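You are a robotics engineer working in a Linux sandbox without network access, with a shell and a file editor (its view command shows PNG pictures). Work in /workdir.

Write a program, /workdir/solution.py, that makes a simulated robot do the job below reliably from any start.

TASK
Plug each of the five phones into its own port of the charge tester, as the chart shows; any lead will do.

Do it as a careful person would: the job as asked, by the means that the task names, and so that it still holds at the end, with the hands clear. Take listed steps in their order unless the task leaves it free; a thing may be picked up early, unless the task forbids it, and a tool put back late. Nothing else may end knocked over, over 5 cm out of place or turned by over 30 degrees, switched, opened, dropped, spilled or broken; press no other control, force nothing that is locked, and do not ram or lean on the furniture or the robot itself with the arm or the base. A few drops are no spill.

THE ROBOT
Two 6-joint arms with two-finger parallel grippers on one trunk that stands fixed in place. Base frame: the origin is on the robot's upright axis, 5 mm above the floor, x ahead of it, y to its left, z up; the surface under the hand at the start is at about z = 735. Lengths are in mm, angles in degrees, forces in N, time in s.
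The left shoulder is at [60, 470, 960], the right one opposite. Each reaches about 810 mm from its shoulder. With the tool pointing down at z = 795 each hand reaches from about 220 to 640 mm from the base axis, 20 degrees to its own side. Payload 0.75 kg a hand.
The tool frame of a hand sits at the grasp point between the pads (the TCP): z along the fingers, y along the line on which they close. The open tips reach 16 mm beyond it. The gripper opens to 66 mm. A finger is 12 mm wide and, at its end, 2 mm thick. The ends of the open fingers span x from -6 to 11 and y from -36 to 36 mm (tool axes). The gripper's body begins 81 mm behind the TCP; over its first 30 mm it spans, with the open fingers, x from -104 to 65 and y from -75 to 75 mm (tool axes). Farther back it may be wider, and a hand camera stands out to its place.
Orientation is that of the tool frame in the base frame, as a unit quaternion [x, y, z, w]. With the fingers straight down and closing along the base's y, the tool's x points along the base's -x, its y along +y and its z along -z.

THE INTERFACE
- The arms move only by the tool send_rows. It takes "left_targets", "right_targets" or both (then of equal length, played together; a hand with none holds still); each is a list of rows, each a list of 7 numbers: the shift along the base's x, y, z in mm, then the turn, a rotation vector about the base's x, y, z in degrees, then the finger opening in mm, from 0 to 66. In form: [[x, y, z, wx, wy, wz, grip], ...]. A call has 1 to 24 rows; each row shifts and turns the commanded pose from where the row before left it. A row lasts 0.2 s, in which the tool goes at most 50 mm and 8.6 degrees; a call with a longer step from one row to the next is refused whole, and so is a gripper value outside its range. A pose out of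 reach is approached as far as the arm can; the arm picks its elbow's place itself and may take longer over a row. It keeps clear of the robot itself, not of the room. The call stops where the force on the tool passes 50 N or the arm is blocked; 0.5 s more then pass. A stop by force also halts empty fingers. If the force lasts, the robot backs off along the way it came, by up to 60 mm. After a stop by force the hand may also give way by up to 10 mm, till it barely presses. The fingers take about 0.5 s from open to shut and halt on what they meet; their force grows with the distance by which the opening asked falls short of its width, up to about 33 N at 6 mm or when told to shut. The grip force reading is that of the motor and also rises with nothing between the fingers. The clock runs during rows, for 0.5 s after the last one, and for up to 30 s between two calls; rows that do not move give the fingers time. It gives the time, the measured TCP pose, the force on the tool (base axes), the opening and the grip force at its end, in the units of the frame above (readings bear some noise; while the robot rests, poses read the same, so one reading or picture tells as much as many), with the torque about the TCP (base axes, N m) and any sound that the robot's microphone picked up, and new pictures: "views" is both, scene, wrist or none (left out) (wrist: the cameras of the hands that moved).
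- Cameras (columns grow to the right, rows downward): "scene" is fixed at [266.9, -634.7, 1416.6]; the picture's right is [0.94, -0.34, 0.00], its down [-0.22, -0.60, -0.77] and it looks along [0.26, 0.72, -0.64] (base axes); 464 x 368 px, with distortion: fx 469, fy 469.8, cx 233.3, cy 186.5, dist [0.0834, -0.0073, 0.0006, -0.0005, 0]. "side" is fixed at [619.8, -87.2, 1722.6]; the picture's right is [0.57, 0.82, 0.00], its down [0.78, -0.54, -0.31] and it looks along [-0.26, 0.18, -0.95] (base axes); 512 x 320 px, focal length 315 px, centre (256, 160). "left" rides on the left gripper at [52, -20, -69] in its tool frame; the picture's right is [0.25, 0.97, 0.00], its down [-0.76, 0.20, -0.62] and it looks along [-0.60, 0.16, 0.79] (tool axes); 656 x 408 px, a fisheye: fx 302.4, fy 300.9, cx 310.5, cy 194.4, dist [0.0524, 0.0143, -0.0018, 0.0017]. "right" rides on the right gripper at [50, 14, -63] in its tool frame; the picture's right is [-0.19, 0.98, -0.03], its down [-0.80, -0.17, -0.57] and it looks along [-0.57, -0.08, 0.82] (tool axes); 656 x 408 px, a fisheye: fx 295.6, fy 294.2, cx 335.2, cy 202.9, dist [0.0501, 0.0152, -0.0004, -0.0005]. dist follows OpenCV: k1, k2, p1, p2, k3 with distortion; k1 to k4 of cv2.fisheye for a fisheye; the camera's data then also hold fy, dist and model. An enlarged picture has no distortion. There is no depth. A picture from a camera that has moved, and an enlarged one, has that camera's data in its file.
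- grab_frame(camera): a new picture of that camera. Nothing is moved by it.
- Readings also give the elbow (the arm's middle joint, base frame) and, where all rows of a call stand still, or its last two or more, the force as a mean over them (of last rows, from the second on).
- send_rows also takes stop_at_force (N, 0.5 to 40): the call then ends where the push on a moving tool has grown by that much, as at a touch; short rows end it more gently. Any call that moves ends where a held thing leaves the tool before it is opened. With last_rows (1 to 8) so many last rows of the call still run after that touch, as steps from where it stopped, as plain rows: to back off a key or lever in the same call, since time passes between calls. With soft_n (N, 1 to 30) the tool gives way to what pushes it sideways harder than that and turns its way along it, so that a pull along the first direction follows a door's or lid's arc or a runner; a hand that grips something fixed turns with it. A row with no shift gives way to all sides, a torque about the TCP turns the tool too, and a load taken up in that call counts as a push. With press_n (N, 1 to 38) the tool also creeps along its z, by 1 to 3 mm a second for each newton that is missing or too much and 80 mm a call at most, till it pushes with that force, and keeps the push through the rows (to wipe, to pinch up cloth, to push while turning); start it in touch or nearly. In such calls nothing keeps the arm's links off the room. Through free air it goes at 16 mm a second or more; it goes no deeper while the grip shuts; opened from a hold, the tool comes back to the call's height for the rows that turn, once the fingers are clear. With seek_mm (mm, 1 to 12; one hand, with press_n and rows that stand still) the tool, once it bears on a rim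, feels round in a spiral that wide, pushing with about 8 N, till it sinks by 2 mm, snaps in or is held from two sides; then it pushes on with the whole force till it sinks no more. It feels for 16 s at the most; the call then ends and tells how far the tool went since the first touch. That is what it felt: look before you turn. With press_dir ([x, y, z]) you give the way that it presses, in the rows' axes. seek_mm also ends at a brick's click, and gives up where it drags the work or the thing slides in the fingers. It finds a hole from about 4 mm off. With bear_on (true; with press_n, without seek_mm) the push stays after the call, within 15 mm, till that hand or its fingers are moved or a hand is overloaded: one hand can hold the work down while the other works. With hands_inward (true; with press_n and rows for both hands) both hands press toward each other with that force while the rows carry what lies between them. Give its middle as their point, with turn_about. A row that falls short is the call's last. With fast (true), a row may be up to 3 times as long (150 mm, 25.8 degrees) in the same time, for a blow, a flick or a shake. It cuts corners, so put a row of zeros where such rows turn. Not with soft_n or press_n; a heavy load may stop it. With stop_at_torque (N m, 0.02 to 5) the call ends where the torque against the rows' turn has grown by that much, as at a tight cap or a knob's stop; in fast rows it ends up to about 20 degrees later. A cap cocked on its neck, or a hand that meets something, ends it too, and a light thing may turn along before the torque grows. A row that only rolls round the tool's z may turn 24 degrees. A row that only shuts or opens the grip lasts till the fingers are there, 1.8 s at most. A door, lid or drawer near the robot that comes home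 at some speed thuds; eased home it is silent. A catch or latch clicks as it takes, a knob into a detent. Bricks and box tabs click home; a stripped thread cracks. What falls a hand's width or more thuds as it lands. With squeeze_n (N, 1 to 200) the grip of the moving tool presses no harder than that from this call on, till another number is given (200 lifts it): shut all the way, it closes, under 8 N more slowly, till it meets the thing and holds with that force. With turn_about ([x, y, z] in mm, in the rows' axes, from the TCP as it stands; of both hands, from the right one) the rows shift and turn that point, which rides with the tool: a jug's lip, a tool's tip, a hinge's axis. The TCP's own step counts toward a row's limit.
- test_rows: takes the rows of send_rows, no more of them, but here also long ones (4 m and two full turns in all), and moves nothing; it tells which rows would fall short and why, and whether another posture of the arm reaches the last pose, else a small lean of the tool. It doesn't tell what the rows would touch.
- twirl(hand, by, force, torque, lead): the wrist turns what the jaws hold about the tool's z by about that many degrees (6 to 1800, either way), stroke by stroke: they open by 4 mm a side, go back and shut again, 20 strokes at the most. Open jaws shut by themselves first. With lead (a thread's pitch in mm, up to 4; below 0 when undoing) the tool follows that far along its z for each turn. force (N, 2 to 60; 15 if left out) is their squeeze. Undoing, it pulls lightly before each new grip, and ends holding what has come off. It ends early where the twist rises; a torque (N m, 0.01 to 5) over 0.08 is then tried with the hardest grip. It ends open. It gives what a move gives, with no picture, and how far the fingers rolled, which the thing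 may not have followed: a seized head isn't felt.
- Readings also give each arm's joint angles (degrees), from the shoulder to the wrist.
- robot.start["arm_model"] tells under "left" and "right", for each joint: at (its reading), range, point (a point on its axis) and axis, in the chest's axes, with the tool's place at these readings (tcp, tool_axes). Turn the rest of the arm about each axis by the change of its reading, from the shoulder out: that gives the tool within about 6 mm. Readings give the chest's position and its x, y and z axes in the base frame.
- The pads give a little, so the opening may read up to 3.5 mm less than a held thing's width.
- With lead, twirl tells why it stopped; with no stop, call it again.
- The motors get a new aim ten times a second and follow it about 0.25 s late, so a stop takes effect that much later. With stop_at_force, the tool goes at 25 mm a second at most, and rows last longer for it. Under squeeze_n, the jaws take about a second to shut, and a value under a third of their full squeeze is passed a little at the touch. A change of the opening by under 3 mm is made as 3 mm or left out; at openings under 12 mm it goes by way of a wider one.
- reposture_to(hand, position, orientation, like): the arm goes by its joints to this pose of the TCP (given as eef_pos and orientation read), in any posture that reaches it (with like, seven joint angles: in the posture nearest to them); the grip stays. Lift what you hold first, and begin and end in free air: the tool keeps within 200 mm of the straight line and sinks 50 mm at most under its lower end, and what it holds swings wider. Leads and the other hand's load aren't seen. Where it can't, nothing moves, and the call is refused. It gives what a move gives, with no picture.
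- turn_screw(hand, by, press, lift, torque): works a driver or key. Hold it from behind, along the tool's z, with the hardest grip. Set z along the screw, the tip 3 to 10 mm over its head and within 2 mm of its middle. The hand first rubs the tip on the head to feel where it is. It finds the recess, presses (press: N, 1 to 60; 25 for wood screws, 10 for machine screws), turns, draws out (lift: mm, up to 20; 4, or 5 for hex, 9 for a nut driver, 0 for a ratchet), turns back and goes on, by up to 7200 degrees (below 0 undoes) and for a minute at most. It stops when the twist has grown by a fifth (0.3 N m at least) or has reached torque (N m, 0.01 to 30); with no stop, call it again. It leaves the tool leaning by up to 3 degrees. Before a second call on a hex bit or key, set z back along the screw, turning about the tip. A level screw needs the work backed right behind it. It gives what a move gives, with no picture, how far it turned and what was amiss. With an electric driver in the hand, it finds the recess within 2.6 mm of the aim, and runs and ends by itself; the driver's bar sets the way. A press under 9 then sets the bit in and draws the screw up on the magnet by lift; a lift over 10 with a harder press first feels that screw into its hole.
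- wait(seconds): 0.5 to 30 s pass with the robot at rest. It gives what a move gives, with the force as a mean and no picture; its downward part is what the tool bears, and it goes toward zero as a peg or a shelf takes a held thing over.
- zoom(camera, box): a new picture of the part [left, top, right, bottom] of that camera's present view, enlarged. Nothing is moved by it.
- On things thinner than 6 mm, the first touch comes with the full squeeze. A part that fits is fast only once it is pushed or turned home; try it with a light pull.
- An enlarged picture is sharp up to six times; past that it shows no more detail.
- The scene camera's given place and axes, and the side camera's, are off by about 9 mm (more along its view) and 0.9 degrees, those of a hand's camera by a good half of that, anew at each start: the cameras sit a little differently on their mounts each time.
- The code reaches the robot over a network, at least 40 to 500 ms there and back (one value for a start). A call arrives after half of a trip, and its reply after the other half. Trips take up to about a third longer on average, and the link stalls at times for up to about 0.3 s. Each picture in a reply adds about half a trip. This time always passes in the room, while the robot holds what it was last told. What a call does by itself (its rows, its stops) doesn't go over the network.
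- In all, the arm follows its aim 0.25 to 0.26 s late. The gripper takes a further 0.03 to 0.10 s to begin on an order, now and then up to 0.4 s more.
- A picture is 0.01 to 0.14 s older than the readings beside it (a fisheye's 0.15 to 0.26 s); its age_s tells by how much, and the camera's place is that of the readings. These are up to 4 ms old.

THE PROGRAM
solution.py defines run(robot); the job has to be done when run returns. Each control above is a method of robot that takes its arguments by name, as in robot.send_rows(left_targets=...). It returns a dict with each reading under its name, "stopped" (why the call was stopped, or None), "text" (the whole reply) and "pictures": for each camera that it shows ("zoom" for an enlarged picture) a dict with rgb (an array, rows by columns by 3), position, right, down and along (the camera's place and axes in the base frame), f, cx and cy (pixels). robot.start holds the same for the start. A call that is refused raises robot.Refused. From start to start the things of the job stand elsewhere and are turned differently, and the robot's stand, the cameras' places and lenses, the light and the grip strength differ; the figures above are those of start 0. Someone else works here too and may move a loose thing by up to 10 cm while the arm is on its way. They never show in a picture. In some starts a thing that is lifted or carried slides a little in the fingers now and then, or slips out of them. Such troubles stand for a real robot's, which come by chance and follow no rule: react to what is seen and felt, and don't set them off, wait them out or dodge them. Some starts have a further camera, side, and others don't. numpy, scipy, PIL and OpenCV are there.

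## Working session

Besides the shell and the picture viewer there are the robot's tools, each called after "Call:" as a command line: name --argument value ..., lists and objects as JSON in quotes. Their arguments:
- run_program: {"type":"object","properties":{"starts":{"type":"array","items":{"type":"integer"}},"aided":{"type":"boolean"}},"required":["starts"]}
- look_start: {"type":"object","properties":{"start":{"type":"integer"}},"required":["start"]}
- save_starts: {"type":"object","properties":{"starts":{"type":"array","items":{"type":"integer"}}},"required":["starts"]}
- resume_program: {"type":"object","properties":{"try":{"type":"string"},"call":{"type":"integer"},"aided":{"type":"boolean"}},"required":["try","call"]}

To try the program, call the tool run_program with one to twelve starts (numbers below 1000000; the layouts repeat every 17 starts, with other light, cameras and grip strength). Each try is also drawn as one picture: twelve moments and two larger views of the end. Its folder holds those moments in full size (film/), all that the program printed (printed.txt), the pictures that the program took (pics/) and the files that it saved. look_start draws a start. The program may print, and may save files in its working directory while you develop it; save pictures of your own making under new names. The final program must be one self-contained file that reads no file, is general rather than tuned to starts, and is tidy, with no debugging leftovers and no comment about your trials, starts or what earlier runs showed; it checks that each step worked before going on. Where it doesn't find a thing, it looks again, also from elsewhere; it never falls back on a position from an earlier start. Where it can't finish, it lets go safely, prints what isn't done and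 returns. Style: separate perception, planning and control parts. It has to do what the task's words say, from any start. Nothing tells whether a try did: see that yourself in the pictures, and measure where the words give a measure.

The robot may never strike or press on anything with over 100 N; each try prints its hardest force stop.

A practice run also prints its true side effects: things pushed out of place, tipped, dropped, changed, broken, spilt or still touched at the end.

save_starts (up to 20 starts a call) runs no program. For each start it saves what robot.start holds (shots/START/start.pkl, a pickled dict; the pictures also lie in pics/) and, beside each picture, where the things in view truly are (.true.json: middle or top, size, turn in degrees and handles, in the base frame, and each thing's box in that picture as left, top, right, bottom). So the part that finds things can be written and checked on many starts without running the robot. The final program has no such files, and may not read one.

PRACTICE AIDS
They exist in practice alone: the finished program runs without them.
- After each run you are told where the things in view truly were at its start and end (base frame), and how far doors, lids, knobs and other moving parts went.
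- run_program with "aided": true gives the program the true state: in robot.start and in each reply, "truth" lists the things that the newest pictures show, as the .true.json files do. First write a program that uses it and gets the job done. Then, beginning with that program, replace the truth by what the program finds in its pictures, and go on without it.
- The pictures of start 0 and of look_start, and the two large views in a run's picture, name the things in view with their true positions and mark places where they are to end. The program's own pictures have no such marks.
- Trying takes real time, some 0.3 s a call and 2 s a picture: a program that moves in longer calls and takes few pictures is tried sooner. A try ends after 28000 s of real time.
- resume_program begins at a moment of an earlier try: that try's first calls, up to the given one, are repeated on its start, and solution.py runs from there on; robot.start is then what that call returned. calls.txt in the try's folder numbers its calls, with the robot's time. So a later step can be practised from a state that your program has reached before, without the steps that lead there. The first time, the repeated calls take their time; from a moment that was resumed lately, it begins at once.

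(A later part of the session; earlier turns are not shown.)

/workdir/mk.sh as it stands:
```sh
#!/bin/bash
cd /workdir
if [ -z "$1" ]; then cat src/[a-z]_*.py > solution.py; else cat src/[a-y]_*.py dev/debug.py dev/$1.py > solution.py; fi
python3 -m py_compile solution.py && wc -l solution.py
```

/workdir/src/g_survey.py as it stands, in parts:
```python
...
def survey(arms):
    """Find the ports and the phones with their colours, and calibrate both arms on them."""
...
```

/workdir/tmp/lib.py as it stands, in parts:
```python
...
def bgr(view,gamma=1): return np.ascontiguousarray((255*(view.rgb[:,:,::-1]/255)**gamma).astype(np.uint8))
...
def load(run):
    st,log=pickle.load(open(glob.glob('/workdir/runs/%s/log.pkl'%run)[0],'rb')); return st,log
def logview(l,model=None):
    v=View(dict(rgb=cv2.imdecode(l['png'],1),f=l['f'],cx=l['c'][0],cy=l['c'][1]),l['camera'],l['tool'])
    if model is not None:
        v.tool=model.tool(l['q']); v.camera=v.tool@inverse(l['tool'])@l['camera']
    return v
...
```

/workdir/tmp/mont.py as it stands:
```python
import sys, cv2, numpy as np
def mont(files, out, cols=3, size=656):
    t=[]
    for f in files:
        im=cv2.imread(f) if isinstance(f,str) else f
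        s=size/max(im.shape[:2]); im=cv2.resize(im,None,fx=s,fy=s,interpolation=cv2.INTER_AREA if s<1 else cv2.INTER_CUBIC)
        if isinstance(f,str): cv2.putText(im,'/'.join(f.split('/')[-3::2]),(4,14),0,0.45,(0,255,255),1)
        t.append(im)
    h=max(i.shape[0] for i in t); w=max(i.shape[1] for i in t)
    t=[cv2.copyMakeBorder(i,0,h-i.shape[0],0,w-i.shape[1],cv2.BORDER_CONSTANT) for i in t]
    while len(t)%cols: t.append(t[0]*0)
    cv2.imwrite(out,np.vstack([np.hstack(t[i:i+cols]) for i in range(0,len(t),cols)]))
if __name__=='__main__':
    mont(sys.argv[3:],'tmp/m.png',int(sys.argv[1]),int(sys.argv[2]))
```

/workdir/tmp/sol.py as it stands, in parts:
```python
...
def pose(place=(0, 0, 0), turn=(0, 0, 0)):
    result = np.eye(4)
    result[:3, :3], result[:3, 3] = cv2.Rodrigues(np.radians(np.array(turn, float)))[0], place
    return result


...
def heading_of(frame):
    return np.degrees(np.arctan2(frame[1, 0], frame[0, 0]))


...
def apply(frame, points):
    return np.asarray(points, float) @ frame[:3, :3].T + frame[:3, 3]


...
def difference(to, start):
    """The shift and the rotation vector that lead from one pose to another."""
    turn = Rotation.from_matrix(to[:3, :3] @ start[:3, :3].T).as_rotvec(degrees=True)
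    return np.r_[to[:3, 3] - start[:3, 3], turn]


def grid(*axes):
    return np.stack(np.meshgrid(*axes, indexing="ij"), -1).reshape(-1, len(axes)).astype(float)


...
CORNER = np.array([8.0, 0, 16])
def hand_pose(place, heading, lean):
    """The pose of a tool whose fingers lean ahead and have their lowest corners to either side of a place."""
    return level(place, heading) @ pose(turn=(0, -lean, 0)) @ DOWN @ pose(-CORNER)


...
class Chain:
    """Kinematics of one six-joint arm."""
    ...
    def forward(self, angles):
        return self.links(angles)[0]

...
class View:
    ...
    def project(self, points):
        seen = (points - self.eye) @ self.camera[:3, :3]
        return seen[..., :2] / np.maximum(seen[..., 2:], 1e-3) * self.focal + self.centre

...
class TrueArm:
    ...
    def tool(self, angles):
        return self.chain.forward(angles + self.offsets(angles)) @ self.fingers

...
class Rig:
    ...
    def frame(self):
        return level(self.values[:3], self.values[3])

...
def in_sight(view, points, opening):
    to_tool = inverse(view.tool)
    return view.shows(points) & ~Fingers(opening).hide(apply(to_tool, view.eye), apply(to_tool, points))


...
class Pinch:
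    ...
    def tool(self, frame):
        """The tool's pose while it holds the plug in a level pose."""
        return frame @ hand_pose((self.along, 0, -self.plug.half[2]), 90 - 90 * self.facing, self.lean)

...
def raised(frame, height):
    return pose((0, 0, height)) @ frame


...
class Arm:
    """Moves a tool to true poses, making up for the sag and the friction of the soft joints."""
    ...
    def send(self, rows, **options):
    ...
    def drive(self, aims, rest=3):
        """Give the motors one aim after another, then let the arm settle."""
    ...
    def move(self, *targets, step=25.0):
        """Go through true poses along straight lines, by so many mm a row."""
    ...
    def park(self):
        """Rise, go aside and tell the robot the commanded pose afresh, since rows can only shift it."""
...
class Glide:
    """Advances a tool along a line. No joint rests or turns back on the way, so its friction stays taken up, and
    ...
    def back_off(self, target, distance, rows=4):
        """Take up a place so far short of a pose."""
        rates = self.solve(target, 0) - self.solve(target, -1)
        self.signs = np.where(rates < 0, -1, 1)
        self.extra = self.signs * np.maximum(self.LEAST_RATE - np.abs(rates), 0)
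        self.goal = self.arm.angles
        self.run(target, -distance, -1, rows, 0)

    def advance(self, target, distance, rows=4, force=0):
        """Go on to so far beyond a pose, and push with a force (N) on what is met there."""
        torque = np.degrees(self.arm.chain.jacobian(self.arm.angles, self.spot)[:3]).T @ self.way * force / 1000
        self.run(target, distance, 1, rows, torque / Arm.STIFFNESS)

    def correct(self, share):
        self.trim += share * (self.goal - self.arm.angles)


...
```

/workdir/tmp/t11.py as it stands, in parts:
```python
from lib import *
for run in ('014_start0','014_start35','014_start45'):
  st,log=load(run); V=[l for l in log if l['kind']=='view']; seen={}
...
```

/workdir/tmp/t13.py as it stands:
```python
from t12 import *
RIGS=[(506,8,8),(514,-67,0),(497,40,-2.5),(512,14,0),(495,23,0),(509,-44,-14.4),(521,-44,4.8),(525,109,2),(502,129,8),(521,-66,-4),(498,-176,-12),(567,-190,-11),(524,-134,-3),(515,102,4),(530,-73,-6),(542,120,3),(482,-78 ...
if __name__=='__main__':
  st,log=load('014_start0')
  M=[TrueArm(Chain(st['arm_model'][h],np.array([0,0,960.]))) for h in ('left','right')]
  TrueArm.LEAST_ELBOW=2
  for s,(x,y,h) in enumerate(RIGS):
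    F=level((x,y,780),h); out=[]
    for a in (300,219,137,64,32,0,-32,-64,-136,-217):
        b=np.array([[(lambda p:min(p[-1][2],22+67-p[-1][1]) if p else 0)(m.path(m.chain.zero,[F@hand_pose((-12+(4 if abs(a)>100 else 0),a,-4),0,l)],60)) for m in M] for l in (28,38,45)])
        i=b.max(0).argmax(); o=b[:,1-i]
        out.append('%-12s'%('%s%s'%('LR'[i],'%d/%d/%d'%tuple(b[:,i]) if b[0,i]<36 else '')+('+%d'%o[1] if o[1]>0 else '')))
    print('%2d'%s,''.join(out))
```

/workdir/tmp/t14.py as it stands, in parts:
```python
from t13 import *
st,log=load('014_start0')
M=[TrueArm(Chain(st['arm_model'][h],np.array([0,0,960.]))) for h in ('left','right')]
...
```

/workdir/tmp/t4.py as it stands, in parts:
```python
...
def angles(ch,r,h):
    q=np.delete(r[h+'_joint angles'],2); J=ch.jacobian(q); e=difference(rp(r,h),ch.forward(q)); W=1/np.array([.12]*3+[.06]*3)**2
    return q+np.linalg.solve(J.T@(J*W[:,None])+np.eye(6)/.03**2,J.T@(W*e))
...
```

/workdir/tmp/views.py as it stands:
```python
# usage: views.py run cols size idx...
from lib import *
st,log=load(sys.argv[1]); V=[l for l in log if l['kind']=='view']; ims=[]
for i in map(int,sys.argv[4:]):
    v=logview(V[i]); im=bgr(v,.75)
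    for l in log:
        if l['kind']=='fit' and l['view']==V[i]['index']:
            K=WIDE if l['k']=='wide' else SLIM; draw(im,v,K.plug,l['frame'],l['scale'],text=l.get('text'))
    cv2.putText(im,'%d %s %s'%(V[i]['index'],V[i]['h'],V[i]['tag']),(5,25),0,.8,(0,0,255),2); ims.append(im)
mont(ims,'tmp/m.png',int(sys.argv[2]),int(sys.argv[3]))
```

```bash
cd /workdir && grep -A3 "STEP 27\|STEP 29\|STEP 14 " runs/014_start35/printed.txt | cut -c1-140; grep -B2 "STEP 27\|STEP 29\|STEP 14 " runs/014_start35/printed.txt | grep top; python tmp/views.py 014_start35 3 560 108 109 164 165 173 175
```

```text
STEP 14 call 467 purple wide plug at [ 472. -205.] 34 right body -7 lean 22 gaps [16.   6.4] cost 1.0 -> port 3
   lying 109 q 0.56 s 1.013 [ 0.56  0.22 -0.12  0.73  0.94 -0.3 ]
   lying 110 q 0.50 s 1.010 [-0.28  0.01  0.46  0.16  0.17 -0.01]
   landed -0.5 miss [ 0.07 -0.85] plug z 0.3
--
STEP 27 call 731 green wide plug at [487. -73.] -17 right sleeve -21 lean 37 gaps [16.   4.8] cost 5.5 -> REST [ 429. -190.] 0
   lying 166 q 0.69 s 1.015 [ 0.19  0.22 -0.15  0.68  1.1  -0.27]
   lying 167 q 0.61 s 1.018 [ 0.11  0.05  0.01 -0.85  0.16 -0.19]
   landed 0.8 miss [-0.85  0.2 ] plug z -0.1
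--
STEP 29 call 777 green wide plug at [348.  20.] 30 left nose 16 lean 15 gaps [16.  14.3] cost 3.0 -> REST [329.  50.] 20
   lying 173 q 0.22 s 1.018 [ 6.48  4.43  0.24  0.66  0.71 -8.05]
   landed 51.2 miss [ 1.43 -1.3 ] plug z 0.0
Trying anew, since the green wide plug is not where it was seen.
  top 107 pur-s:0.46 gre-w:0.46 gre-s:0.30
  top 108 pur-w:0.43
  top 164 
  top 165 
  top 172 pur-w:0.50 gre-w:0.46
```

View /workdir/tmp/m.png

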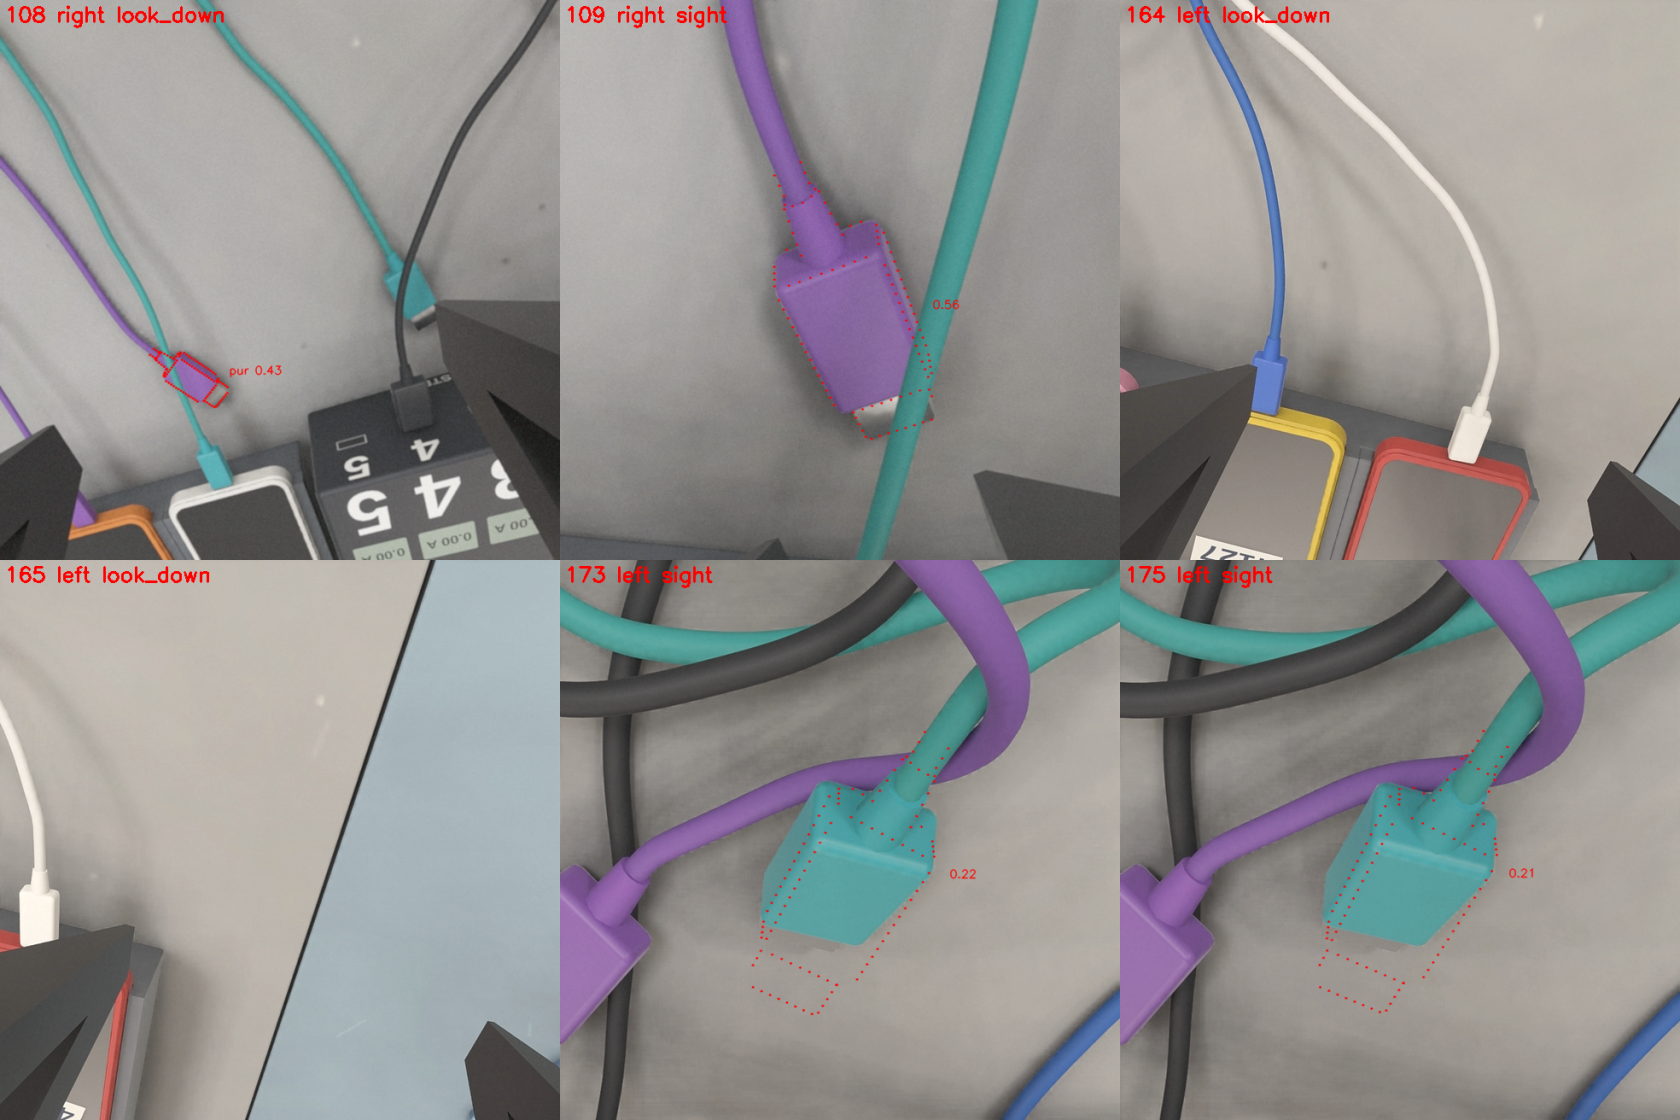

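```bash
cd /workdir
cat > dev/e13.py <<'E'
def body(robot):
    arms=[Arm(robot,'left'),Arm(robot,'right')]
    for a in arms: a.park()
    rig,_=survey(arms); print('table',rig.table)
    for a in arms: a.park()
    for a,spot in zip(arms,((400,300),(380,-470))):
        a.opening=24
        for lean in (30,40,44,48,52,56):
            try:
                T=hand_pose((*spot,rig.table),-a.side*(-25 if a.side>0 else 45),lean)
                a.move(raised(T,80),raised(T,40)); g=Glide(a,(0,0,-1)); g.back_off(T,30); g.advance(T,-20); g.correct(.8); out=[]
                for d in (-10,-4,1.5):
                    g.advance(T,d); out.append(round(apply(a.tool,CORNER)[2]-rig.table,1))
                print(a.name,lean,out,'true lean %.1f'%np.degrees(np.arccos(-a.tool[2,2])),'cam z %.1f'%((a.tool@a.mount)[2,3]-rig.table),robot.last[a.name+'_contact_force'],a.angles.round())
                a.move(raised(T,60))
            except Trouble as t: print(a.name,lean,t)
        a.park()
E
./mk.sh e13; cat src/g_survey.py; cat src/b_vision.py
```

```text
1777 solution.py
# ======================================================================================================================
# Control: looking round
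# ======================================================================================================================

def calibrate_camera(arm):
    """Find the camera's true place on the hand from how it sees the fingers."""
    for x, y in ((300, 120), (260, 200), (340, 60), (240, 100)):
        arm.move(hand_pose((x, arm.side * y, TABLE_GUESS + 120), 0, 0))
        views, openings = [], []
        for opening in (26, 60):
            arm.grip(opening)
            views.append(arm.look(apply(arm.tool, (2, 0, 10)), 80 + opening))
            openings.append(arm.width)
        fit = find_fingers(views, openings)
        if fit.quality > 0.4:
            arm.mount, arm.opening = inverse(fit.frame) @ arm.mount, 66
            return
    raise Trouble(f"the {arm.name} camera does not make out its fingers")


def face(arm, place, heading, back, up, lean):
    """Bring the hand before a place, or as near to that as the arm reaches."""
    outward = np.degrees(np.arctan2(*(place - arm.chain.points[0])[1::-1]))
    for farther, part, less in ((0, 0, 0), (0, 0, 15), (0, 0.25, 0), (30, 0.3, 0), (60, 0.5, 0), (100, 0.65, 0),
                                (150, 0.8, 0), (200, 0.85, 0), (260, 0.9, 0)):
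        turned = heading + part * (outward - heading)
        stance = apply(level(place, turned), (-back - farther, 0, min(up + 0.4 * farther + 50 * part, 170)))
        target = hand_pose(stance, turned, lean - less)
        if arm.model.reaches(target):
            return arm.move(target)
    raise Trouble(f"the {arm.name} arm gets no view of {np.round(place)}")


def seek_tester(arms):
    """A first guess of the rig, from wherever one of the hands sees its ports."""
    for (x, y, heading), arm in itertools.product(((370, 70, 0), (390, 210, 10), (440, 80, -15), (310, 60, 0)), arms):
        arm.move(hand_pose((x, arm.side * y, TABLE_GUESS + 195), arm.side * heading, 38))
        ahead = level(arm.tool[:3, 3] * (1, 1, 0), arm.side * heading)
        ports = find_ports([arm.look(apply(ahead, (170, across, TABLE_GUESS + 40)), 110) for across in (-150, 0, 150)])
        arm.park()
        if ports:
            return Rig([each.model for each in arms], ports[0][1], ports[-1][1])
    raise Trouble("the tester's ports are nowhere to be seen")


def sight_ports(arm, rig):
    """Show an arm that is not yet calibrated all five ports, so that it cannot take one for another."""
    for stance in ((130, 140, 30), (170, 150, 38), (110, 100, 33)):
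        face(arm, rig.frame[:3, 3], heading_of(rig.frame), *stance)
        ports = find_ports([arm.look(rig.frame[:3, 3], 120)])
        if ports:
            for socket, (view, place) in zip(rig.ports, ports):
                rig.note(arm, view, socket, place)
            return rig.adjust()
    raise Trouble(f"the {arm.name} camera does not find the tester's ports")


def sight_sockets(arm, rig, place, spread):
    view = arm.look(place, 100)
    for socket in rig.sockets:
        fit = find_socket(view, socket, rig.scale(socket.kind), arm.width, spread)
        if fit:
            rig.note(arm, view, socket, fit.place)
    rig.adjust()


def sight_phones(arm, rig, colours, stance):
    for across in arm.side * np.array([140, 220, 300]):
        place = apply(rig.frame, (0, across, 0))
        face(arm, place, heading_of(rig.frame), *stance)
        view = arm.look(place, 110)
        for spot, colour in find_phones(view, rig):
            known = [phone for phone in rig.phones if np.linalg.norm(phone.frame[:3, 3] - spot) < 50]
            if not known:
                phone = rig.add_phone(apply(inverse(rig.frame), spot)[1])
                colours[phone] = colour
                rig.note(arm, view, phone, spot)
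        rig.adjust()


def survey(arms):
    """Find the ports and the phones with their colours, and calibrate both arms on them."""
    rig, colours = seek_tester(arms), {}
    arms = sorted(arms, key=lambda arm: -arm.side * rig.frame[1, 3])
    for arm in arms:
        calibrate_camera(arm)
        sight_ports(arm, rig)
        for turn, back, up, lean, spread in ((-20, 100, 90, 35, 6), (10, 80, 70, 22, 5), (-30, 60, 35, 30, 4),
                                             (0, 50, 20, 35, 3)):
            place = apply(rig.frame, (0, arm.side * 16, 0))
            face(arm, place, heading_of(rig.frame) + arm.side * turn, back, up, lean)
            sight_sockets(arm, rig, place, spread)
        sight_phones(arm, rig, colours, (85, 85, 22))
        arm.park()
    for stance, arm in itertools.product(((70, 50, 30), (100, 110, 18)), arms):
        if len(rig.phones) < 5:
            sight_phones(arm, rig, colours, stance)
            arm.park()
    if len(rig.phones) < 5:
        raise Trouble(f"only {len(rig.phones)} phones are to be seen")
    for arm in arms:
        for phone in [phone for phone in rig.phones if apply(inverse(rig.frame), phone.frame[:3, 3])[1] * arm.side > 0]:
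            for turn, back, up, lean in ((-20, 60, 70, 12), (15, 45, 20, 30)):
                face(arm, phone.frame[:3, 3], heading_of(rig.frame) + arm.side * turn, back, up, lean)
                sight_sockets(arm, rig, phone.frame[:3, 3], 3)
        arm.park()
    return rig, colours


def sight_chart(arms, rig):
    for (across, height), arm in itertools.product(((60, 290), (180, 250), (-100, 330)), arms):
        place = apply(rig.frame, (220, across, 110))
        face(arm, place, heading_of(rig.frame), 290, height - 150, 55)
        swatches = read_chart(arm.look(place, 130))
        arm.park()
        if swatches:
            return swatches
    raise Trouble("the chart cannot be read")


def look_down(arm, place, height, half):
    """A view of the table round a place, from nearly straight above."""
    for back, turn in itertools.product((0.3, 0.45, 0.6), (0, 25, 50, -30)):
        heading = -arm.side * turn
        target = hand_pose(apply(level(place, heading), (45 - back * height, 0, height - 80)), heading, 0)
        if arm.model.reaches(target):
            arm.move(target)
            return arm.look(place, half)
    raise Trouble(f"the {arm.name} arm gets no view of {np.round(place)}")


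# ======================================================================================================================
# Perception: pictures, and fitting the outlines of known shapes to them
# ======================================================================================================================

def sample(image, pixels):
    flat = pixels.reshape(-1, pixels.shape[-2], 2).astype(np.float32)
    values = cv2.remap(image, flat, None, cv2.INTER_LINEAR)
    return values.reshape(pixels.shape[:-1] + image.shape[2:])


class View:
    """An undistorted picture, with the pose of its camera and of the tool that carries the camera."""

    def __init__(self, picture, camera, tool=None):
        self.rgb = picture["rgb"].astype(np.float32)
        self.size = np.array(self.rgb.shape[1::-1])
        self.focal, self.centre = picture["f"], np.array([picture["cx"], picture["cy"]])
        self.camera, self.tool = camera, tool
        self._edges = {}

    @property
    def eye(self):
        return self.camera[:3, 3]

    def project(self, points):
        seen = (points - self.eye) @ self.camera[:3, :3]
        return seen[..., :2] / np.maximum(seen[..., 2:], 1e-3) * self.focal + self.centre

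    def shows(self, points, margin=2):
        pixels = self.project(points)
        return ((pixels > margin) & (pixels < self.size - 1 - margin)).all(-1)

    def on_level(self, pixels, height):
        flat = (np.asarray(pixels, float) - self.centre) / self.focal
        rays = np.concatenate([flat, np.ones_like(flat[..., :1])], -1) @ self.camera[:3, :3].T
        return self.eye + rays * (height - self.eye[2]) / np.minimum(rays[..., 2:], -0.05)

    def colours(self, points):
        return sample(self.rgb, self.project(points))

    def edges(self, blur):
        """The direction of the edge at each pixel, as a vector at twice its angle that is about 1 long on any edge
        which stands out from the grain, whatever its contrast."""
        if not self._edges:
            smooth = cv2.GaussianBlur(self.rgb, (0, 0), 1.2)
            dx, dy = (cv2.Scharr(smooth, -1, *order) / 32 for order in ((1, 0), (0, 1)))
            xx, yy, xy = (dx * dx).sum(2), (dy * dy).sum(2), (dx * dy).sum(2)
            energy = xx + yy
            floor = 8 * np.median(energy) + 1 + 0.5 * cv2.dilate(energy, np.ones((5, 5), np.uint8))
            self._edges[0] = np.dstack([xx - yy, 2 * xy]) * (1.5 / (energy + floor))[..., None].astype(np.float32)
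        if blur not in self._edges:
            self._edges[blur] = cv2.GaussianBlur(self._edges[0], (0, 0), blur)
        return self._edges[blur]

    def trace(self, shape, frame, scale=1.0):
        """The points of a shape's outline that are in sight, with their pixels, normals and weights."""
        points, tangents, weights = shape.outline(apply(inverse(frame), self.eye) / scale)
        pixels = self.project(apply(frame, points * scale))
        along = self.project(apply(frame, (points + 0.01 * tangents) * scale)) - pixels
        weights = weights * np.linalg.norm(along, axis=1)
        return points, pixels, unit(along)[:, ::-1] * (1, -1), weights / weights.clip(0).sum()


def doubled(normals):
    return np.c_[normals[:, 0] ** 2 - normals[:, 1] ** 2, 2 * normals[:, 0] * normals[:, 1]]


def strokes(lines, spacing):
    """Points along (start, end, weight) lines, with the piece of line and the weight that each stands for."""
    starts, ends, weights = (np.array(part, float) for part in zip(*lines))
    counts = np.maximum(1, np.round(np.linalg.norm(ends - starts, axis=1) / spacing)).astype(int)
    line = np.repeat(np.arange(len(counts)), counts)
    pieces = ((ends - starts) / counts[:, None])[line]
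    rank = np.arange(len(line)) - np.repeat(np.cumsum(counts) - counts, counts)
    return starts[line] + pieces * (rank[:, None] + 0.5), pieces, weights[line]


@dataclass
class Fit:
    frame: np.ndarray
    scale: float
    quality: float

    @property
    def place(self):
        return self.frame[:3, 3]


def align(sights, frame, spread, scale=1.0, count=250):
    """Fit a shape to one or more (view, shape) pairs by an annealed search round a first guess.

    spread tells how far the guess may be off: three shifts and three turns in its own axes, and its relative size.
    """
    spread = np.array(spread, float)
    free = np.diag(spread)[spread > 0]
    chance = np.random.default_rng(0)

    def placed(guess):
        change = guess @ free
        return frame @ pose(change[:3], change[3:6]), scale * (1 + change[6])

    def pixels_of(view, points, guesses):
        changes = guesses @ free
        turned = points @ rotation(changes[:, 3:6]).transpose(0, 2, 1) * scale * (1 + changes[:, 6, None, None])
        return view.project(apply(frame, turned + changes[:, None, :3]))

    def scores(traces, guesses, blur):
        return np.mean([np.tensordot(sample(view.edges(blur), pixels_of(view, points, guesses)),
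                                     doubled(normals) * weights[:, None], 2)
                        for view, (points, _, normals, weights) in traces], 0)

    best, step = np.zeros((1, len(free))), None
    while step is None or step > 0.15:
        traces = [(view, view.trace(shape, *placed(best[0]))) for view, shape in sights]
        metric = 0
        for view, (points, pixels, normals, weights) in traces:
            rates = ((pixels_of(view, points, best[0] + 1e-3 * np.eye(len(free))) - pixels) * normals).sum(2) * 1e3
            metric = metric + (rates * weights) @ rates.T / len(traces)
        if step is None:
            step = max(np.sqrt(np.trace(metric)) / 4, 1.5)
            guesses = chance.normal(size=(5 * count, len(free)))
        else:
            scatter = np.linalg.inv(metric * len(free) / step ** 2 + 4 * np.eye(len(free)))
            guesses = best[chance.integers(len(best), size=count)]
            guesses = guesses + chance.normal(size=guesses.shape) @ np.linalg.cholesky(scatter).T
            step *= 0.72
        guesses = np.vstack([best, guesses])
        blur = 2 ** int(np.clip(np.round(np.log2(step)), 0, 3))
        merit = scores(traces, guesses, blur) * np.hypot(1, blur / 1.5) - 0.004 * (guesses ** 2).sum(1)
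        best = guesses[np.argsort(-merit)[:25 if step > 1.5 else 8]]
    return Fit(*placed(best[0]), scores(traces, best[:1], 1)[0])


def scan(view, shape, height, headings, scale=1.0, tiles=3, most=12):
    """Rough poses of a level shape at a known height, wherever the picture resembles it; the best come first."""
    reach = 48
    edges = cv2.copyMakeBorder(view.edges(2)[::2, ::2], *[reach] * 4, cv2.BORDER_CONSTANT)
    rows, columns = (np.linspace(0, n - 2 * reach, tiles + 1).astype(int) for n in edges.shape[:2])
    scores = np.zeros((len(headings), rows[-1], columns[-1]), np.float32)
    for (top, bottom), (left, right) in itertools.product(zip(rows, rows[1:]), zip(columns, columns[1:])):
        middle = np.array([left + right, top + bottom])
        for index, heading in enumerate(headings):
            _, pixels, normals, weights = view.trace(shape, level(view.on_level(middle, height), heading), scale)
            cells = np.clip(np.round((pixels - middle) / 2).astype(int), -reach, reach) + reach
            (u, v), (width, depth) = cells.min(0), np.ptp(cells, axis=0)
            pattern = np.zeros((depth + 1, width + 1, 2), np.float32)
            np.add.at(pattern, (cells[:, 1] - v, cells[:, 0] - u), doubled(normals) * weights[:, None])
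            window = edges[top + v:bottom + v + depth, left + u:right + u + width]
            scores[index, top:bottom, left:right] = cv2.matchTemplate(window, pattern, cv2.TM_CCORR)
    peak = scores.max(0)
    spots = np.argwhere((peak == cv2.dilate(peak, np.ones((7, 7), np.uint8))) & (peak > 0.12))
    spots = sorted(spots, key=lambda spot: -peak[tuple(spot)])[:most]
    return [level(view.on_level((2 * u, 2 * v), height), headings[scores[:, v, u].argmax()]) for v, u in spots]


# ======================================================================================================================
# Perception: the shapes of fingers, sockets and plugs
# ======================================================================================================================

class Fingers:
    """The ends of both fingers in the tool's frame, at a given opening."""
    RIM = np.array([[13.75, 15.05, -14], [7.85, 1.8, 16], [8, 0, 16], [-2.1, 0, 16], [-12.6, 2.9, -14]])
    SOLID = Solid(np.vstack([RIM, [[-2.1, 1.8, 16], [-12.6, 15.05, -14], [14, 2.9, -14]]]))

    def __init__(self, opening):
        self.offset = np.array([0, opening / 2, 0])

    def outline(self, eye):
        rims = [(self.RIM + self.offset) * (1, side, 1) for side in (1, -1)]
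        return strokes([(a, b, 1) for rim in rims for a, b in zip(rim, rim[1:])], 1.5)

    def hide(self, eye, points):
        return np.any([self.SOLID.hides(eye * flip - self.offset, points * flip - self.offset)
                       for flip in ((1, 1, 1), (1, -1, 1))], 0)


class Rim:
    """The frame round a socket's mouth."""

    def __init__(self, width, height, border):
        lines = []
        for extra in (0, border):
            corners = np.array([[0, 1, 1], [0, -1, 1], [0, -1, -1], [0, 1, -1]]) * (0, width / 2 + extra,
                                                                                    height / 2 + extra)
            lines += [(a, b, 1 + (a[1] == b[1])) for a, b in zip(corners, np.roll(corners, 1, 0))]
        self.lines = strokes(lines, 1.2)

    def outline(self, eye):
        return self.lines


class PlugShape:
    """A rounded body about the origin, with a tapered metal nose ahead of it and a sleeve and the cord behind."""
    ROUNDING, TAPER, SLEEVE, COLLAR, NECK, CORD = 1.65, 1.55, 8.0, 3.2, 2.4, 1.8

    def __init__(self, body, nose):
        self.half, self.nose = np.array(body) / 2, np.array(nose) * (1, 0.5, 0.5)
        self.reach = self.half[0] + self.nose[0]
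        self.core = Solid(grid((1, -1), (1, -1), (1, -1)) * (self.half - 0.5))
        ring = np.array([[0, np.cos(a), np.sin(a)] for a in np.arange(6) * np.pi / 3])
        self.sleeve = Solid(np.vstack([ring * 3.4 - (self.half[0], 0, 0), ring * 2.2 - (self.half[0] + 14, 0, 0)]))
        self.parts = [Solid(grid((1, -1), (1, -1), (1, -1)) * self.half),
                      Solid(grid((0, self.reach), (1, -1), (1, -1)) * (1, *self.nose[1:])),
                      Solid(np.vstack([ring * 3.6 - (self.half[0], 0, 0), ring * 2.6 - (self.half[0] + 22, 0, 0)]))]

    def body_lines(self, eye):
        lines, axes = [], np.eye(3)
        for i, j, k in ((0, 1, 2), (1, 2, 0), (2, 0, 1)):
            for one, other in itertools.product((axes[j], -axes[j]), (axes[k], -axes[k])):
                middle = (one + other) * (self.half - self.ROUNDING)
                a, b = (eye - middle) @ one, (eye - middle) @ other
                if max(a, b) > 0:
                    crease = min(a, b) > 0
                    bulge = one + other if crease else one * abs(b) + other * abs(a)
                    middle = middle + self.ROUNDING * bulge / np.sqrt(bulge @ bulge)
                    span = axes[i] * (self.half[i] - self.ROUNDING)
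                    lines.append((middle - span, middle + span, 0.3 if crease else 1))
        return lines

    def nose_lines(self, eye):
        front, (_, y, z), end = self.half[0], self.nose, self.reach - self.TAPER
        left, right = (z if abs(eye[1]) < y or side * eye[1] < 0 else -z for side in (1, -1))
        return [((front, y, left), (end, y, left), 0.6), ((front, -y, right), (end, -y, right), 0.6),
                ((end, y, z), (end, -y, z), 0.6)]

    def tail_lines(self, eye):
        back, neck = np.array([-self.half[0], 0, 0]), np.array([-self.half[0] - self.SLEEVE, 0, 0])
        up, aside = unit(np.array([[0, eye[1], eye[2]], [0, eye[2], -eye[1]]]))
        lines = []
        for out in (aside, -aside):
            lines += [(back + out * self.COLLAR, neck + out * self.NECK, 1),
                      (neck + out * self.CORD, neck + out * self.CORD - (4, 0, 0), 0.4)]
        arc = [neck + self.NECK * (aside * np.cos(a) + up * np.sin(a)) for a in np.linspace(0, np.pi, 6)]
        return lines + [(a, b, 0.7) for a, b in zip(arc, arc[1:])]

    def outline(self, eye):
        body, rest = strokes(self.body_lines(eye), 1.5), strokes(self.nose_lines(eye) + self.tail_lines(eye), 1.5)
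        seen = ~np.r_[self.sleeve.hides(eye, body[0]), self.core.hides(eye, rest[0])]
        return tuple(np.concatenate(parts)[seen] for parts in zip(body, rest))


class PlainTopped:
    """A plug's shape for searching: edges along its top count against it, since cords have them."""

    def __init__(self, shape):
        x, y, z = shape.half
        self.shape = shape
        self.top = strokes([((3 - x, across, z), (x - 3, across, z), -0.7) for across in np.linspace(3 - y, y - 3, 3)], 3)

    def outline(self, eye):
        points, tangents, weights = self.shape.outline(eye)
        weights = weights * (1 + (np.abs(tangents[:, 0]) < 1e-6))
        return tuple(np.concatenate(parts) for parts in zip((points, tangents, weights), self.top))


@dataclass(eq=False)
class Kind:
    """A kind of plug and the socket that takes it, at their nominal size."""
    name: str
    plug: PlugShape
    rim: Rim


WIDE = Kind("wide", PlugShape((24.3, 16, 9.2), (9, 12.1, 4.5)), Rim(13.25, 5.7, 0.65))
SLIM = Kind("slim", PlugShape((23, 12, 7.8), (6.5, 8.2, 2.6)), Rim(9.1, 3.45, 0.55))
```

Call:
run_program --starts '[45]' --aided true

```text
start 45: the program ran to its end; ended at 360 s after 176 calls; force stops 0; side effects: none; picture: runs/015_start45/film.png
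truly, at the start (base frame, mm): white charging lead middle [443.0, 77.0, 746.0]; wide lead plug middle [542.0, 90.0, 747.0], turned -66.0 degrees; slim lead plug middle [572.0, 56.0, 747.0], turned -101.0 degrees; blue charging lead middle [362.0, 24.0, 745.0]; wide lead plug middle [468.0, -44.0, 747.0], turned -100.0 degrees; slim lead plug middle [459.0, -58.0, 746.0], turned -114.0 degrees; black charging lead middle [373.0, -105.0, 745.0]; wide lead plug middle [505.0, -112.0, 747.0], turned -103.0 degrees; slim lead plug middle [493.0, -155.0, 746.0], turned -103.0 degrees; teal charging lead middle [362.0, -224.0, 746.0]; wide lead plug middle [471.0, -173.0, 747.0], turned -61.0 degrees; slim lead plug middle [501.0, -233.0, 746.0], turned -85.0 degrees; purple charging lead middle [419.0, -290.0, 745.0]; wide lead plug middle [526.0, -360.0, 747.0], turned -142.0 degrees; slim lead plug middle [471.0, -410.0, 746.0], turned -177.0 degrees; cased phone middle [592.0, -422.0, 782.0], turned -102.0 degrees
truly, at the end (base frame, mm): white charging lead middle [443.0, 77.0, 746.0]; wide lead plug middle [542.0, 90.0, 747.0], turned -66.0 degrees; slim lead plug middle [572.0, 56.0, 747.0], turned -101.0 degrees; blue charging lead middle [362.0, 24.0, 745.0]; wide lead plug middle [468.0, -44.0, 747.0], turned -100.0 degrees; slim lead plug middle [459.0, -58.0, 746.0], turned -114.0 degrees; black charging lead middle [373.0, -105.0, 745.0]; wide lead plug middle [505.0, -112.0, 747.0], turned -103.0 degrees; slim lead plug middle [493.0, -155.0, 746.0], turned -103.0 degrees; teal charging lead middle [362.0, -224.0, 746.0]; wide lead plug middle [471.0, -173.0, 747.0], turned -61.0 degrees; slim lead plug middle [501.0, -233.0, 746.0], turned -85.0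 degrees; purple charging lead middle [419.0, -290.0, 745.0]; wide lead plug middle [526.0, -360.0, 747.0], turned -142.0 degrees; slim lead plug middle [471.0, -410.0, 746.0], turned -177.0 degrees; cased phone middle [592.0, -422.0, 782.0], turned -102.0 degrees
```

```bash
cd /workdir && cut -c1-200 runs/015_start45/printed.txt | head -30
```

```text
table 745.2591569185704
left 30 [np.float64(9.7), np.float64(3.5), np.float64(-0.5)] true lean 30.1 cam z 54.2 [-7.6, 3.0, 8.9] [ 41.  27. 126. -63.  28. 123.]
left 40 [np.float64(10.7), np.float64(4.4), np.float64(-0.4)] true lean 39.9 cam z 40.5 [-5.8, 4.2, 8.0] [ 46.  29. 128. -79.  36. 143.]
left 44 [np.float64(10.3), np.float64(3.6), np.float64(-0.5)] true lean 44.0 cam z 34.4 [-4.8, 2.3, 5.7] [ 48.  31. 129. -83.  39. 150.]
left 48 [np.float64(10.8), np.float64(3.0), np.float64(-0.6)] true lean 48.1 cam z 28.0 [-6.0, 3.5, 8.0] [ 50.  33. 129. -87.  44. 155.]
left 52 [np.float64(8.9), np.float64(3.4), np.float64(-0.4)] true lean 51.9 cam z 22.1 [-3.9, 2.7, 5.3] [ 52.  35. 129. -89.  48. 159.]
left 56 [np.float64(8.0), np.float64(2.8), np.float64(-0.6)] true lean 56.2 cam z 15.1 [-4.6, 3.8, 9.2] [ 54.  37. 129. -90.  52. 163.]
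right 30 [np.float64(9.9), np.float64(4.7), np.float64(0.3)] true lean 30.0 cam z 56.9 [-7.5, -0.7, 12.6] [ -16.   21.  141.   82.   27. -139.]
right 40 [np.float64(10.5), np.float64(3.7), np.float64(0.3)] true lean 40.0 cam z 43.0 [-7.2, 0.4, 9.8] [ -23.   25.  143.   96.   38. -159.]
right 44 [np.float64(10.1), np.float64(4.1), np.float64(0.2)] true lean 44.5 cam z 36.1 [-8.1, -0.4, 13.3] [ -26.   27.  143.   99.   43. -165.]
right 48 [np.float64(9.1), np.float64(3.4), np.float64(0.3)] true lean 48.6 cam z 30.0 [-8.3, -0.6, 13.4] [ -28.   30.  144.  100.   48. -170.]
right 52 the right arm cannot reach
right 56 the right arm cannot reach
calls 176 real 227 cpu 10 sim 360
                                                                                                                                                                                                        
```

```bash
cd /workdir/tmp && cat > t15.py <<'E'
from lib import *
ims=[]
for run in ('014_start0','014_start35','014_start45'):
  st,log=load(run); last=None; out=[]
  for l in log:
    if l['kind']=='view': last=l
    if l['kind']=='send' and l['snap']: out.append(last['index'])
  print(run,out,[l['view'] for l in log if l['kind']=='fit' and l['what']=='held'])
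  if '35' in run:
    V=[l for l in log if l['kind']=='view']
    for P,rng in (((510,-200,782),range(113,175)),((503,-1,783),range(89,166))):
      c=[]
      for i in rng:
        v=logview(V[i]); P=np.array(P,float)
        if in_sight(v,P+grid((-15,15),(-10,10),(0,)),V[i]['width']).all(): c.append((np.linalg.norm(v.eye-P)/v.focal,i))
      for _,i in sorted(c)[:4]:
        v=logview(V[i]); u=v.project(P); r=45*v.focal/np.linalg.norm(v.eye-P)
        im=cv2.getRectSubPix(bgr(v,.7),(int(2*r),int(2*r)),tuple(u)); im=cv2.resize(im,(400,400)); cv2.putText(im,str(i),(5,25),0,.8,(0,0,255),2); ims.append(im)
mont(ims,'/workdir/tmp/m.png',4,400)
E
python t15.py
```

```text
014_start0 [42, 47, 53, 58, 64, 76, 81, 86, 119] [42, 47, 53, 58, 64, 76, 81, 86, 118, 119]
014_start35 [43, 48, 55, 60, 70, 82, 88, 111, 152] [43, 48, 55, 60, 70, 82, 88, 111, 152]
014_start45 [46, 51, 56, 61, 77, 119, 153] [46, 51, 56, 61, 77, 119, 153]
```

View /workdir/tmp/m.png

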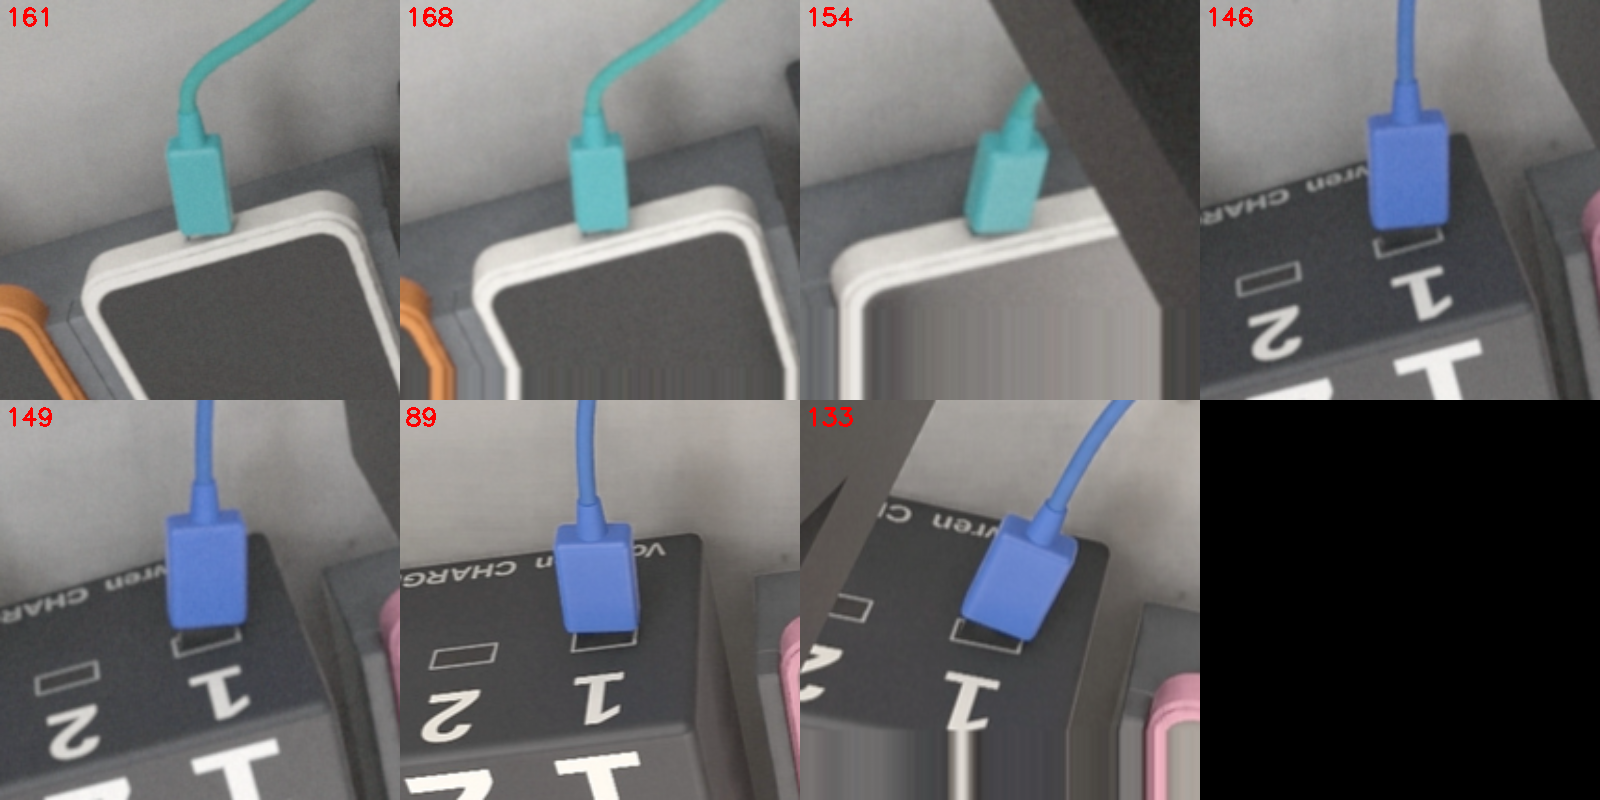

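```bash
cd /workdir/tmp && cat > t16.py <<'E'
from lib import *
for run in ('013_start0','013_start35','014_start0','014_start35','014_start45'):
  st,log=load(run); C={h:Chain(st['arm_model'][h],np.array([0,0,960.])) for h in ('left','right')}
  S=[l for l in log if l['kind']=='send']
  for i,l in enumerate(S):
    if l['snap'] and not S[i-1]['snap']:
        o=[]
        for m in S[i:i+2]:
            d=difference(C[m['h']].forward(m['aim']),C[m['h']].forward(m['q'])); o.append('%3.0fmm %2.0fdeg'%(np.linalg.norm(d[:3]),np.linalg.norm(d[3:])))
        if max(float(x[:3]) for x in o)>45: print(run,l['h'],C[l['h']].forward(l['q'])[:2,3].round(),o,(l['aim']-l['q']).round(1))
E
python t16.py; grep -l blocked ../runs/*/printed.txt; grep -h -B1 blocked ../runs/00*/printed.txt ../runs/013*/printed.txt | cut -c1-250 | head
```

```text
013_start0 left [477. 140.] [' 60mm  6deg', ' 13mm  1deg'] [-5.8 -1.3 -1.1 -1.6  0.3  0.1]
013_start0 left [481.  64.] [' 56mm  5deg', ' 13mm  1deg'] [-4.9 -0.5 -1.4 -1.7 -0.1  0. ]
014_start0 left [477. 140.] [' 51mm  5deg', ' 63mm  6deg'] [-4.9 -0.6 -1.4 -1.5  0.2  0.1]
014_start0 right [493.   4.] [' 44mm  4deg', ' 56mm  5deg'] [-3.5 -0.5 -1.5 -0.6 -0.4 -0.6]
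014_start0 right [499. -28.] [' 38mm  3deg', ' 51mm  4deg'] [-2.8 -0.7 -1.1 -1.2 -0.6  0.1]
014_start0 right [500. -59.] [' 36mm  3deg', ' 46mm  4deg'] [-2.8 -0.3 -1.8 -0.8 -0.  -0.3]
014_start0 left [481.  65.] [' 65mm  6deg', ' 79mm  7deg'] [-6.2 -0.7 -0.9 -0.2  0.1 -0.4]
014_start35 right [ 506. -202.] [' 38mm  4deg', ' 47mm  5deg'] [-3.4 -0.7 -1.5 -1.4 -0.6  0.5]
014_start35 right [501. -98.] [' 36mm  3deg', ' 47mm  4deg'] [-3.1 -0.7 -1.1 -0.7 -0.6 -0.3]
014_start35 left [505. 151.] [' 45mm  4deg', ' 55mm  5deg'] [-4.2 -0.8 -1.3 -1.3 -0.4  0.1]
014_start35 left [503.  70.] [' 61mm  5deg', ' 74mm  6deg'] [-5.2 -0.8 -1.3 -1.7 -0.5 -0.1]
014_start35 left [497.  -3.] [' 77mm  6deg', ' 22mm  2deg'] [-6.4 -0.6 -1.2 -1.6 -0.2 -0.2]
014_start35 right [496. -66.] [' 59mm  5deg', ' 73mm  6deg'] [-5.2 -0.6 -1.7 -0.8 -0.6 -0.2]
014_start35 right [499. -33.] [' 42mm  4deg', ' 56mm  5deg'] [-3.6 -0.6 -1.4 -0.6  0.1 -0.4]
014_start45 right [ 547. -225.] [' 47mm  4deg', ' 57mm  5deg'] [-4.4 -0.9 -1.1 -1.3 -0.7  0.1]
014_start45 right [ 541. -255.] [' 44mm  4deg', ' 52mm  5deg'] [-4.2 -0.6 -1.7 -1.1 -0.4 -0.4]
014_start45 right [ 566. -134.] [' 66mm  5deg', ' 80mm  7deg'] [-5.7 -0.9 -1.  -1.7 -0.7 -0.1]
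014_start45 right [ 559. -164.] [' 58mm  5deg', ' 71mm  6deg'] [-5.2 -0.9 -0.8 -1.7 -0.2  0.3]
../runs/013_start0/printed.txt
../runs/014_start35/printed.txt
   push 9.9 12 [15.16  3.06 -2.71 -0.02  0.4   0.36] 
   [call 569] ['stops so far: 1', 'stopped in row 3 (left hand): the arm was blocked (hand on something outside); the commanded pose is now the measured one']
TROUBLE the left arm was stopped: stopped in row 3 (left hand): the arm was blocked (hand on something outside); the commanded pose is now the measured one
```

```bash
cd /workdir && cat > dev/e14.py <<'E'
def body(robot):
    arms=[Arm(robot,'left'),Arm(robot,'right')]
    for a in arms: a.park()
    rig,_=survey(arms); print('table',rig.table)
    for a in arms: a.park()
    def rep(a,tag,T):
        d=difference(a.command,a.reading); print(a.name,tag,'gap %.0f %.1f'%(np.linalg.norm(d[:3]),np.linalg.norm(d[3:])),(a.aim-a.angles).round(1),'F',robot.last[a.name+'_contact_force'],'off',difference(a.tool,T).round(1))
    def approach(a,across):
        a.park(); a.opening=3
        T=hand_pose(apply(rig.frame,(-7,across,22)),heading_of(rig.frame),42)
        a.move(pose((-40,0,60))@T,pose((-20,0,0))@T); g=Glide(a,rig.frame[:3,0],np.array([-2,0,16.])); g.back_off(T,16); g.advance(T,-6); g.correct(.8); g.advance(T,1.5); rep(a,'touch',T); return g,T
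    for a,across in ((arms[0],70),(arms[1],-70)):
        g,T=approach(a,across)
        try:
            for f in list(range(6,14))+list(range(14,34,2)): g.advance(T,1.5,force=f); rep(a,'ramp %d'%f,T)
        except Trouble as t:
            rep(a,'stopped',T); a.send([np.zeros(6)]*4); rep(a,'after',T)
            a.send([(-6,0,0,0,0,0)]*5+[np.zeros(6)]*3); rep(a,'back',T); a.move(pose((-50,0,30))@T); rep(a,'move',pose((-50,0,30))@T)
        a.move(pose((-60,0,60))@T)
    a=arms[0]
    for hold in (0,1,2):
        g,T=approach(a,70); g.advance(T,1.5,force=9)
        try:
            base=a.aim; up=base+g.push*(18/9-1); a.drive([up]*(1+hold)+[base]); rep(a,'pulse %d'%hold,T)
        except Trouble as t: rep(a,'pulse stopped %d'%hold,T)
        g.advance(T,0); a.move(pose((-40,0,0))@T)
    g,T=approach(a,70); g.advance(T,1.5,force=9)
    try: a.send([np.zeros(6)]*12,press_n=18,press_dir=[1,0,0]); rep(a,'press_n',T)
    except Trouble as t: rep(a,'press_n stopped',T)
    a.send([(-20,0,0,0,0,0)]*6)
    a.park()
E
./mk.sh e14
```

```text
1791 solution.py
```

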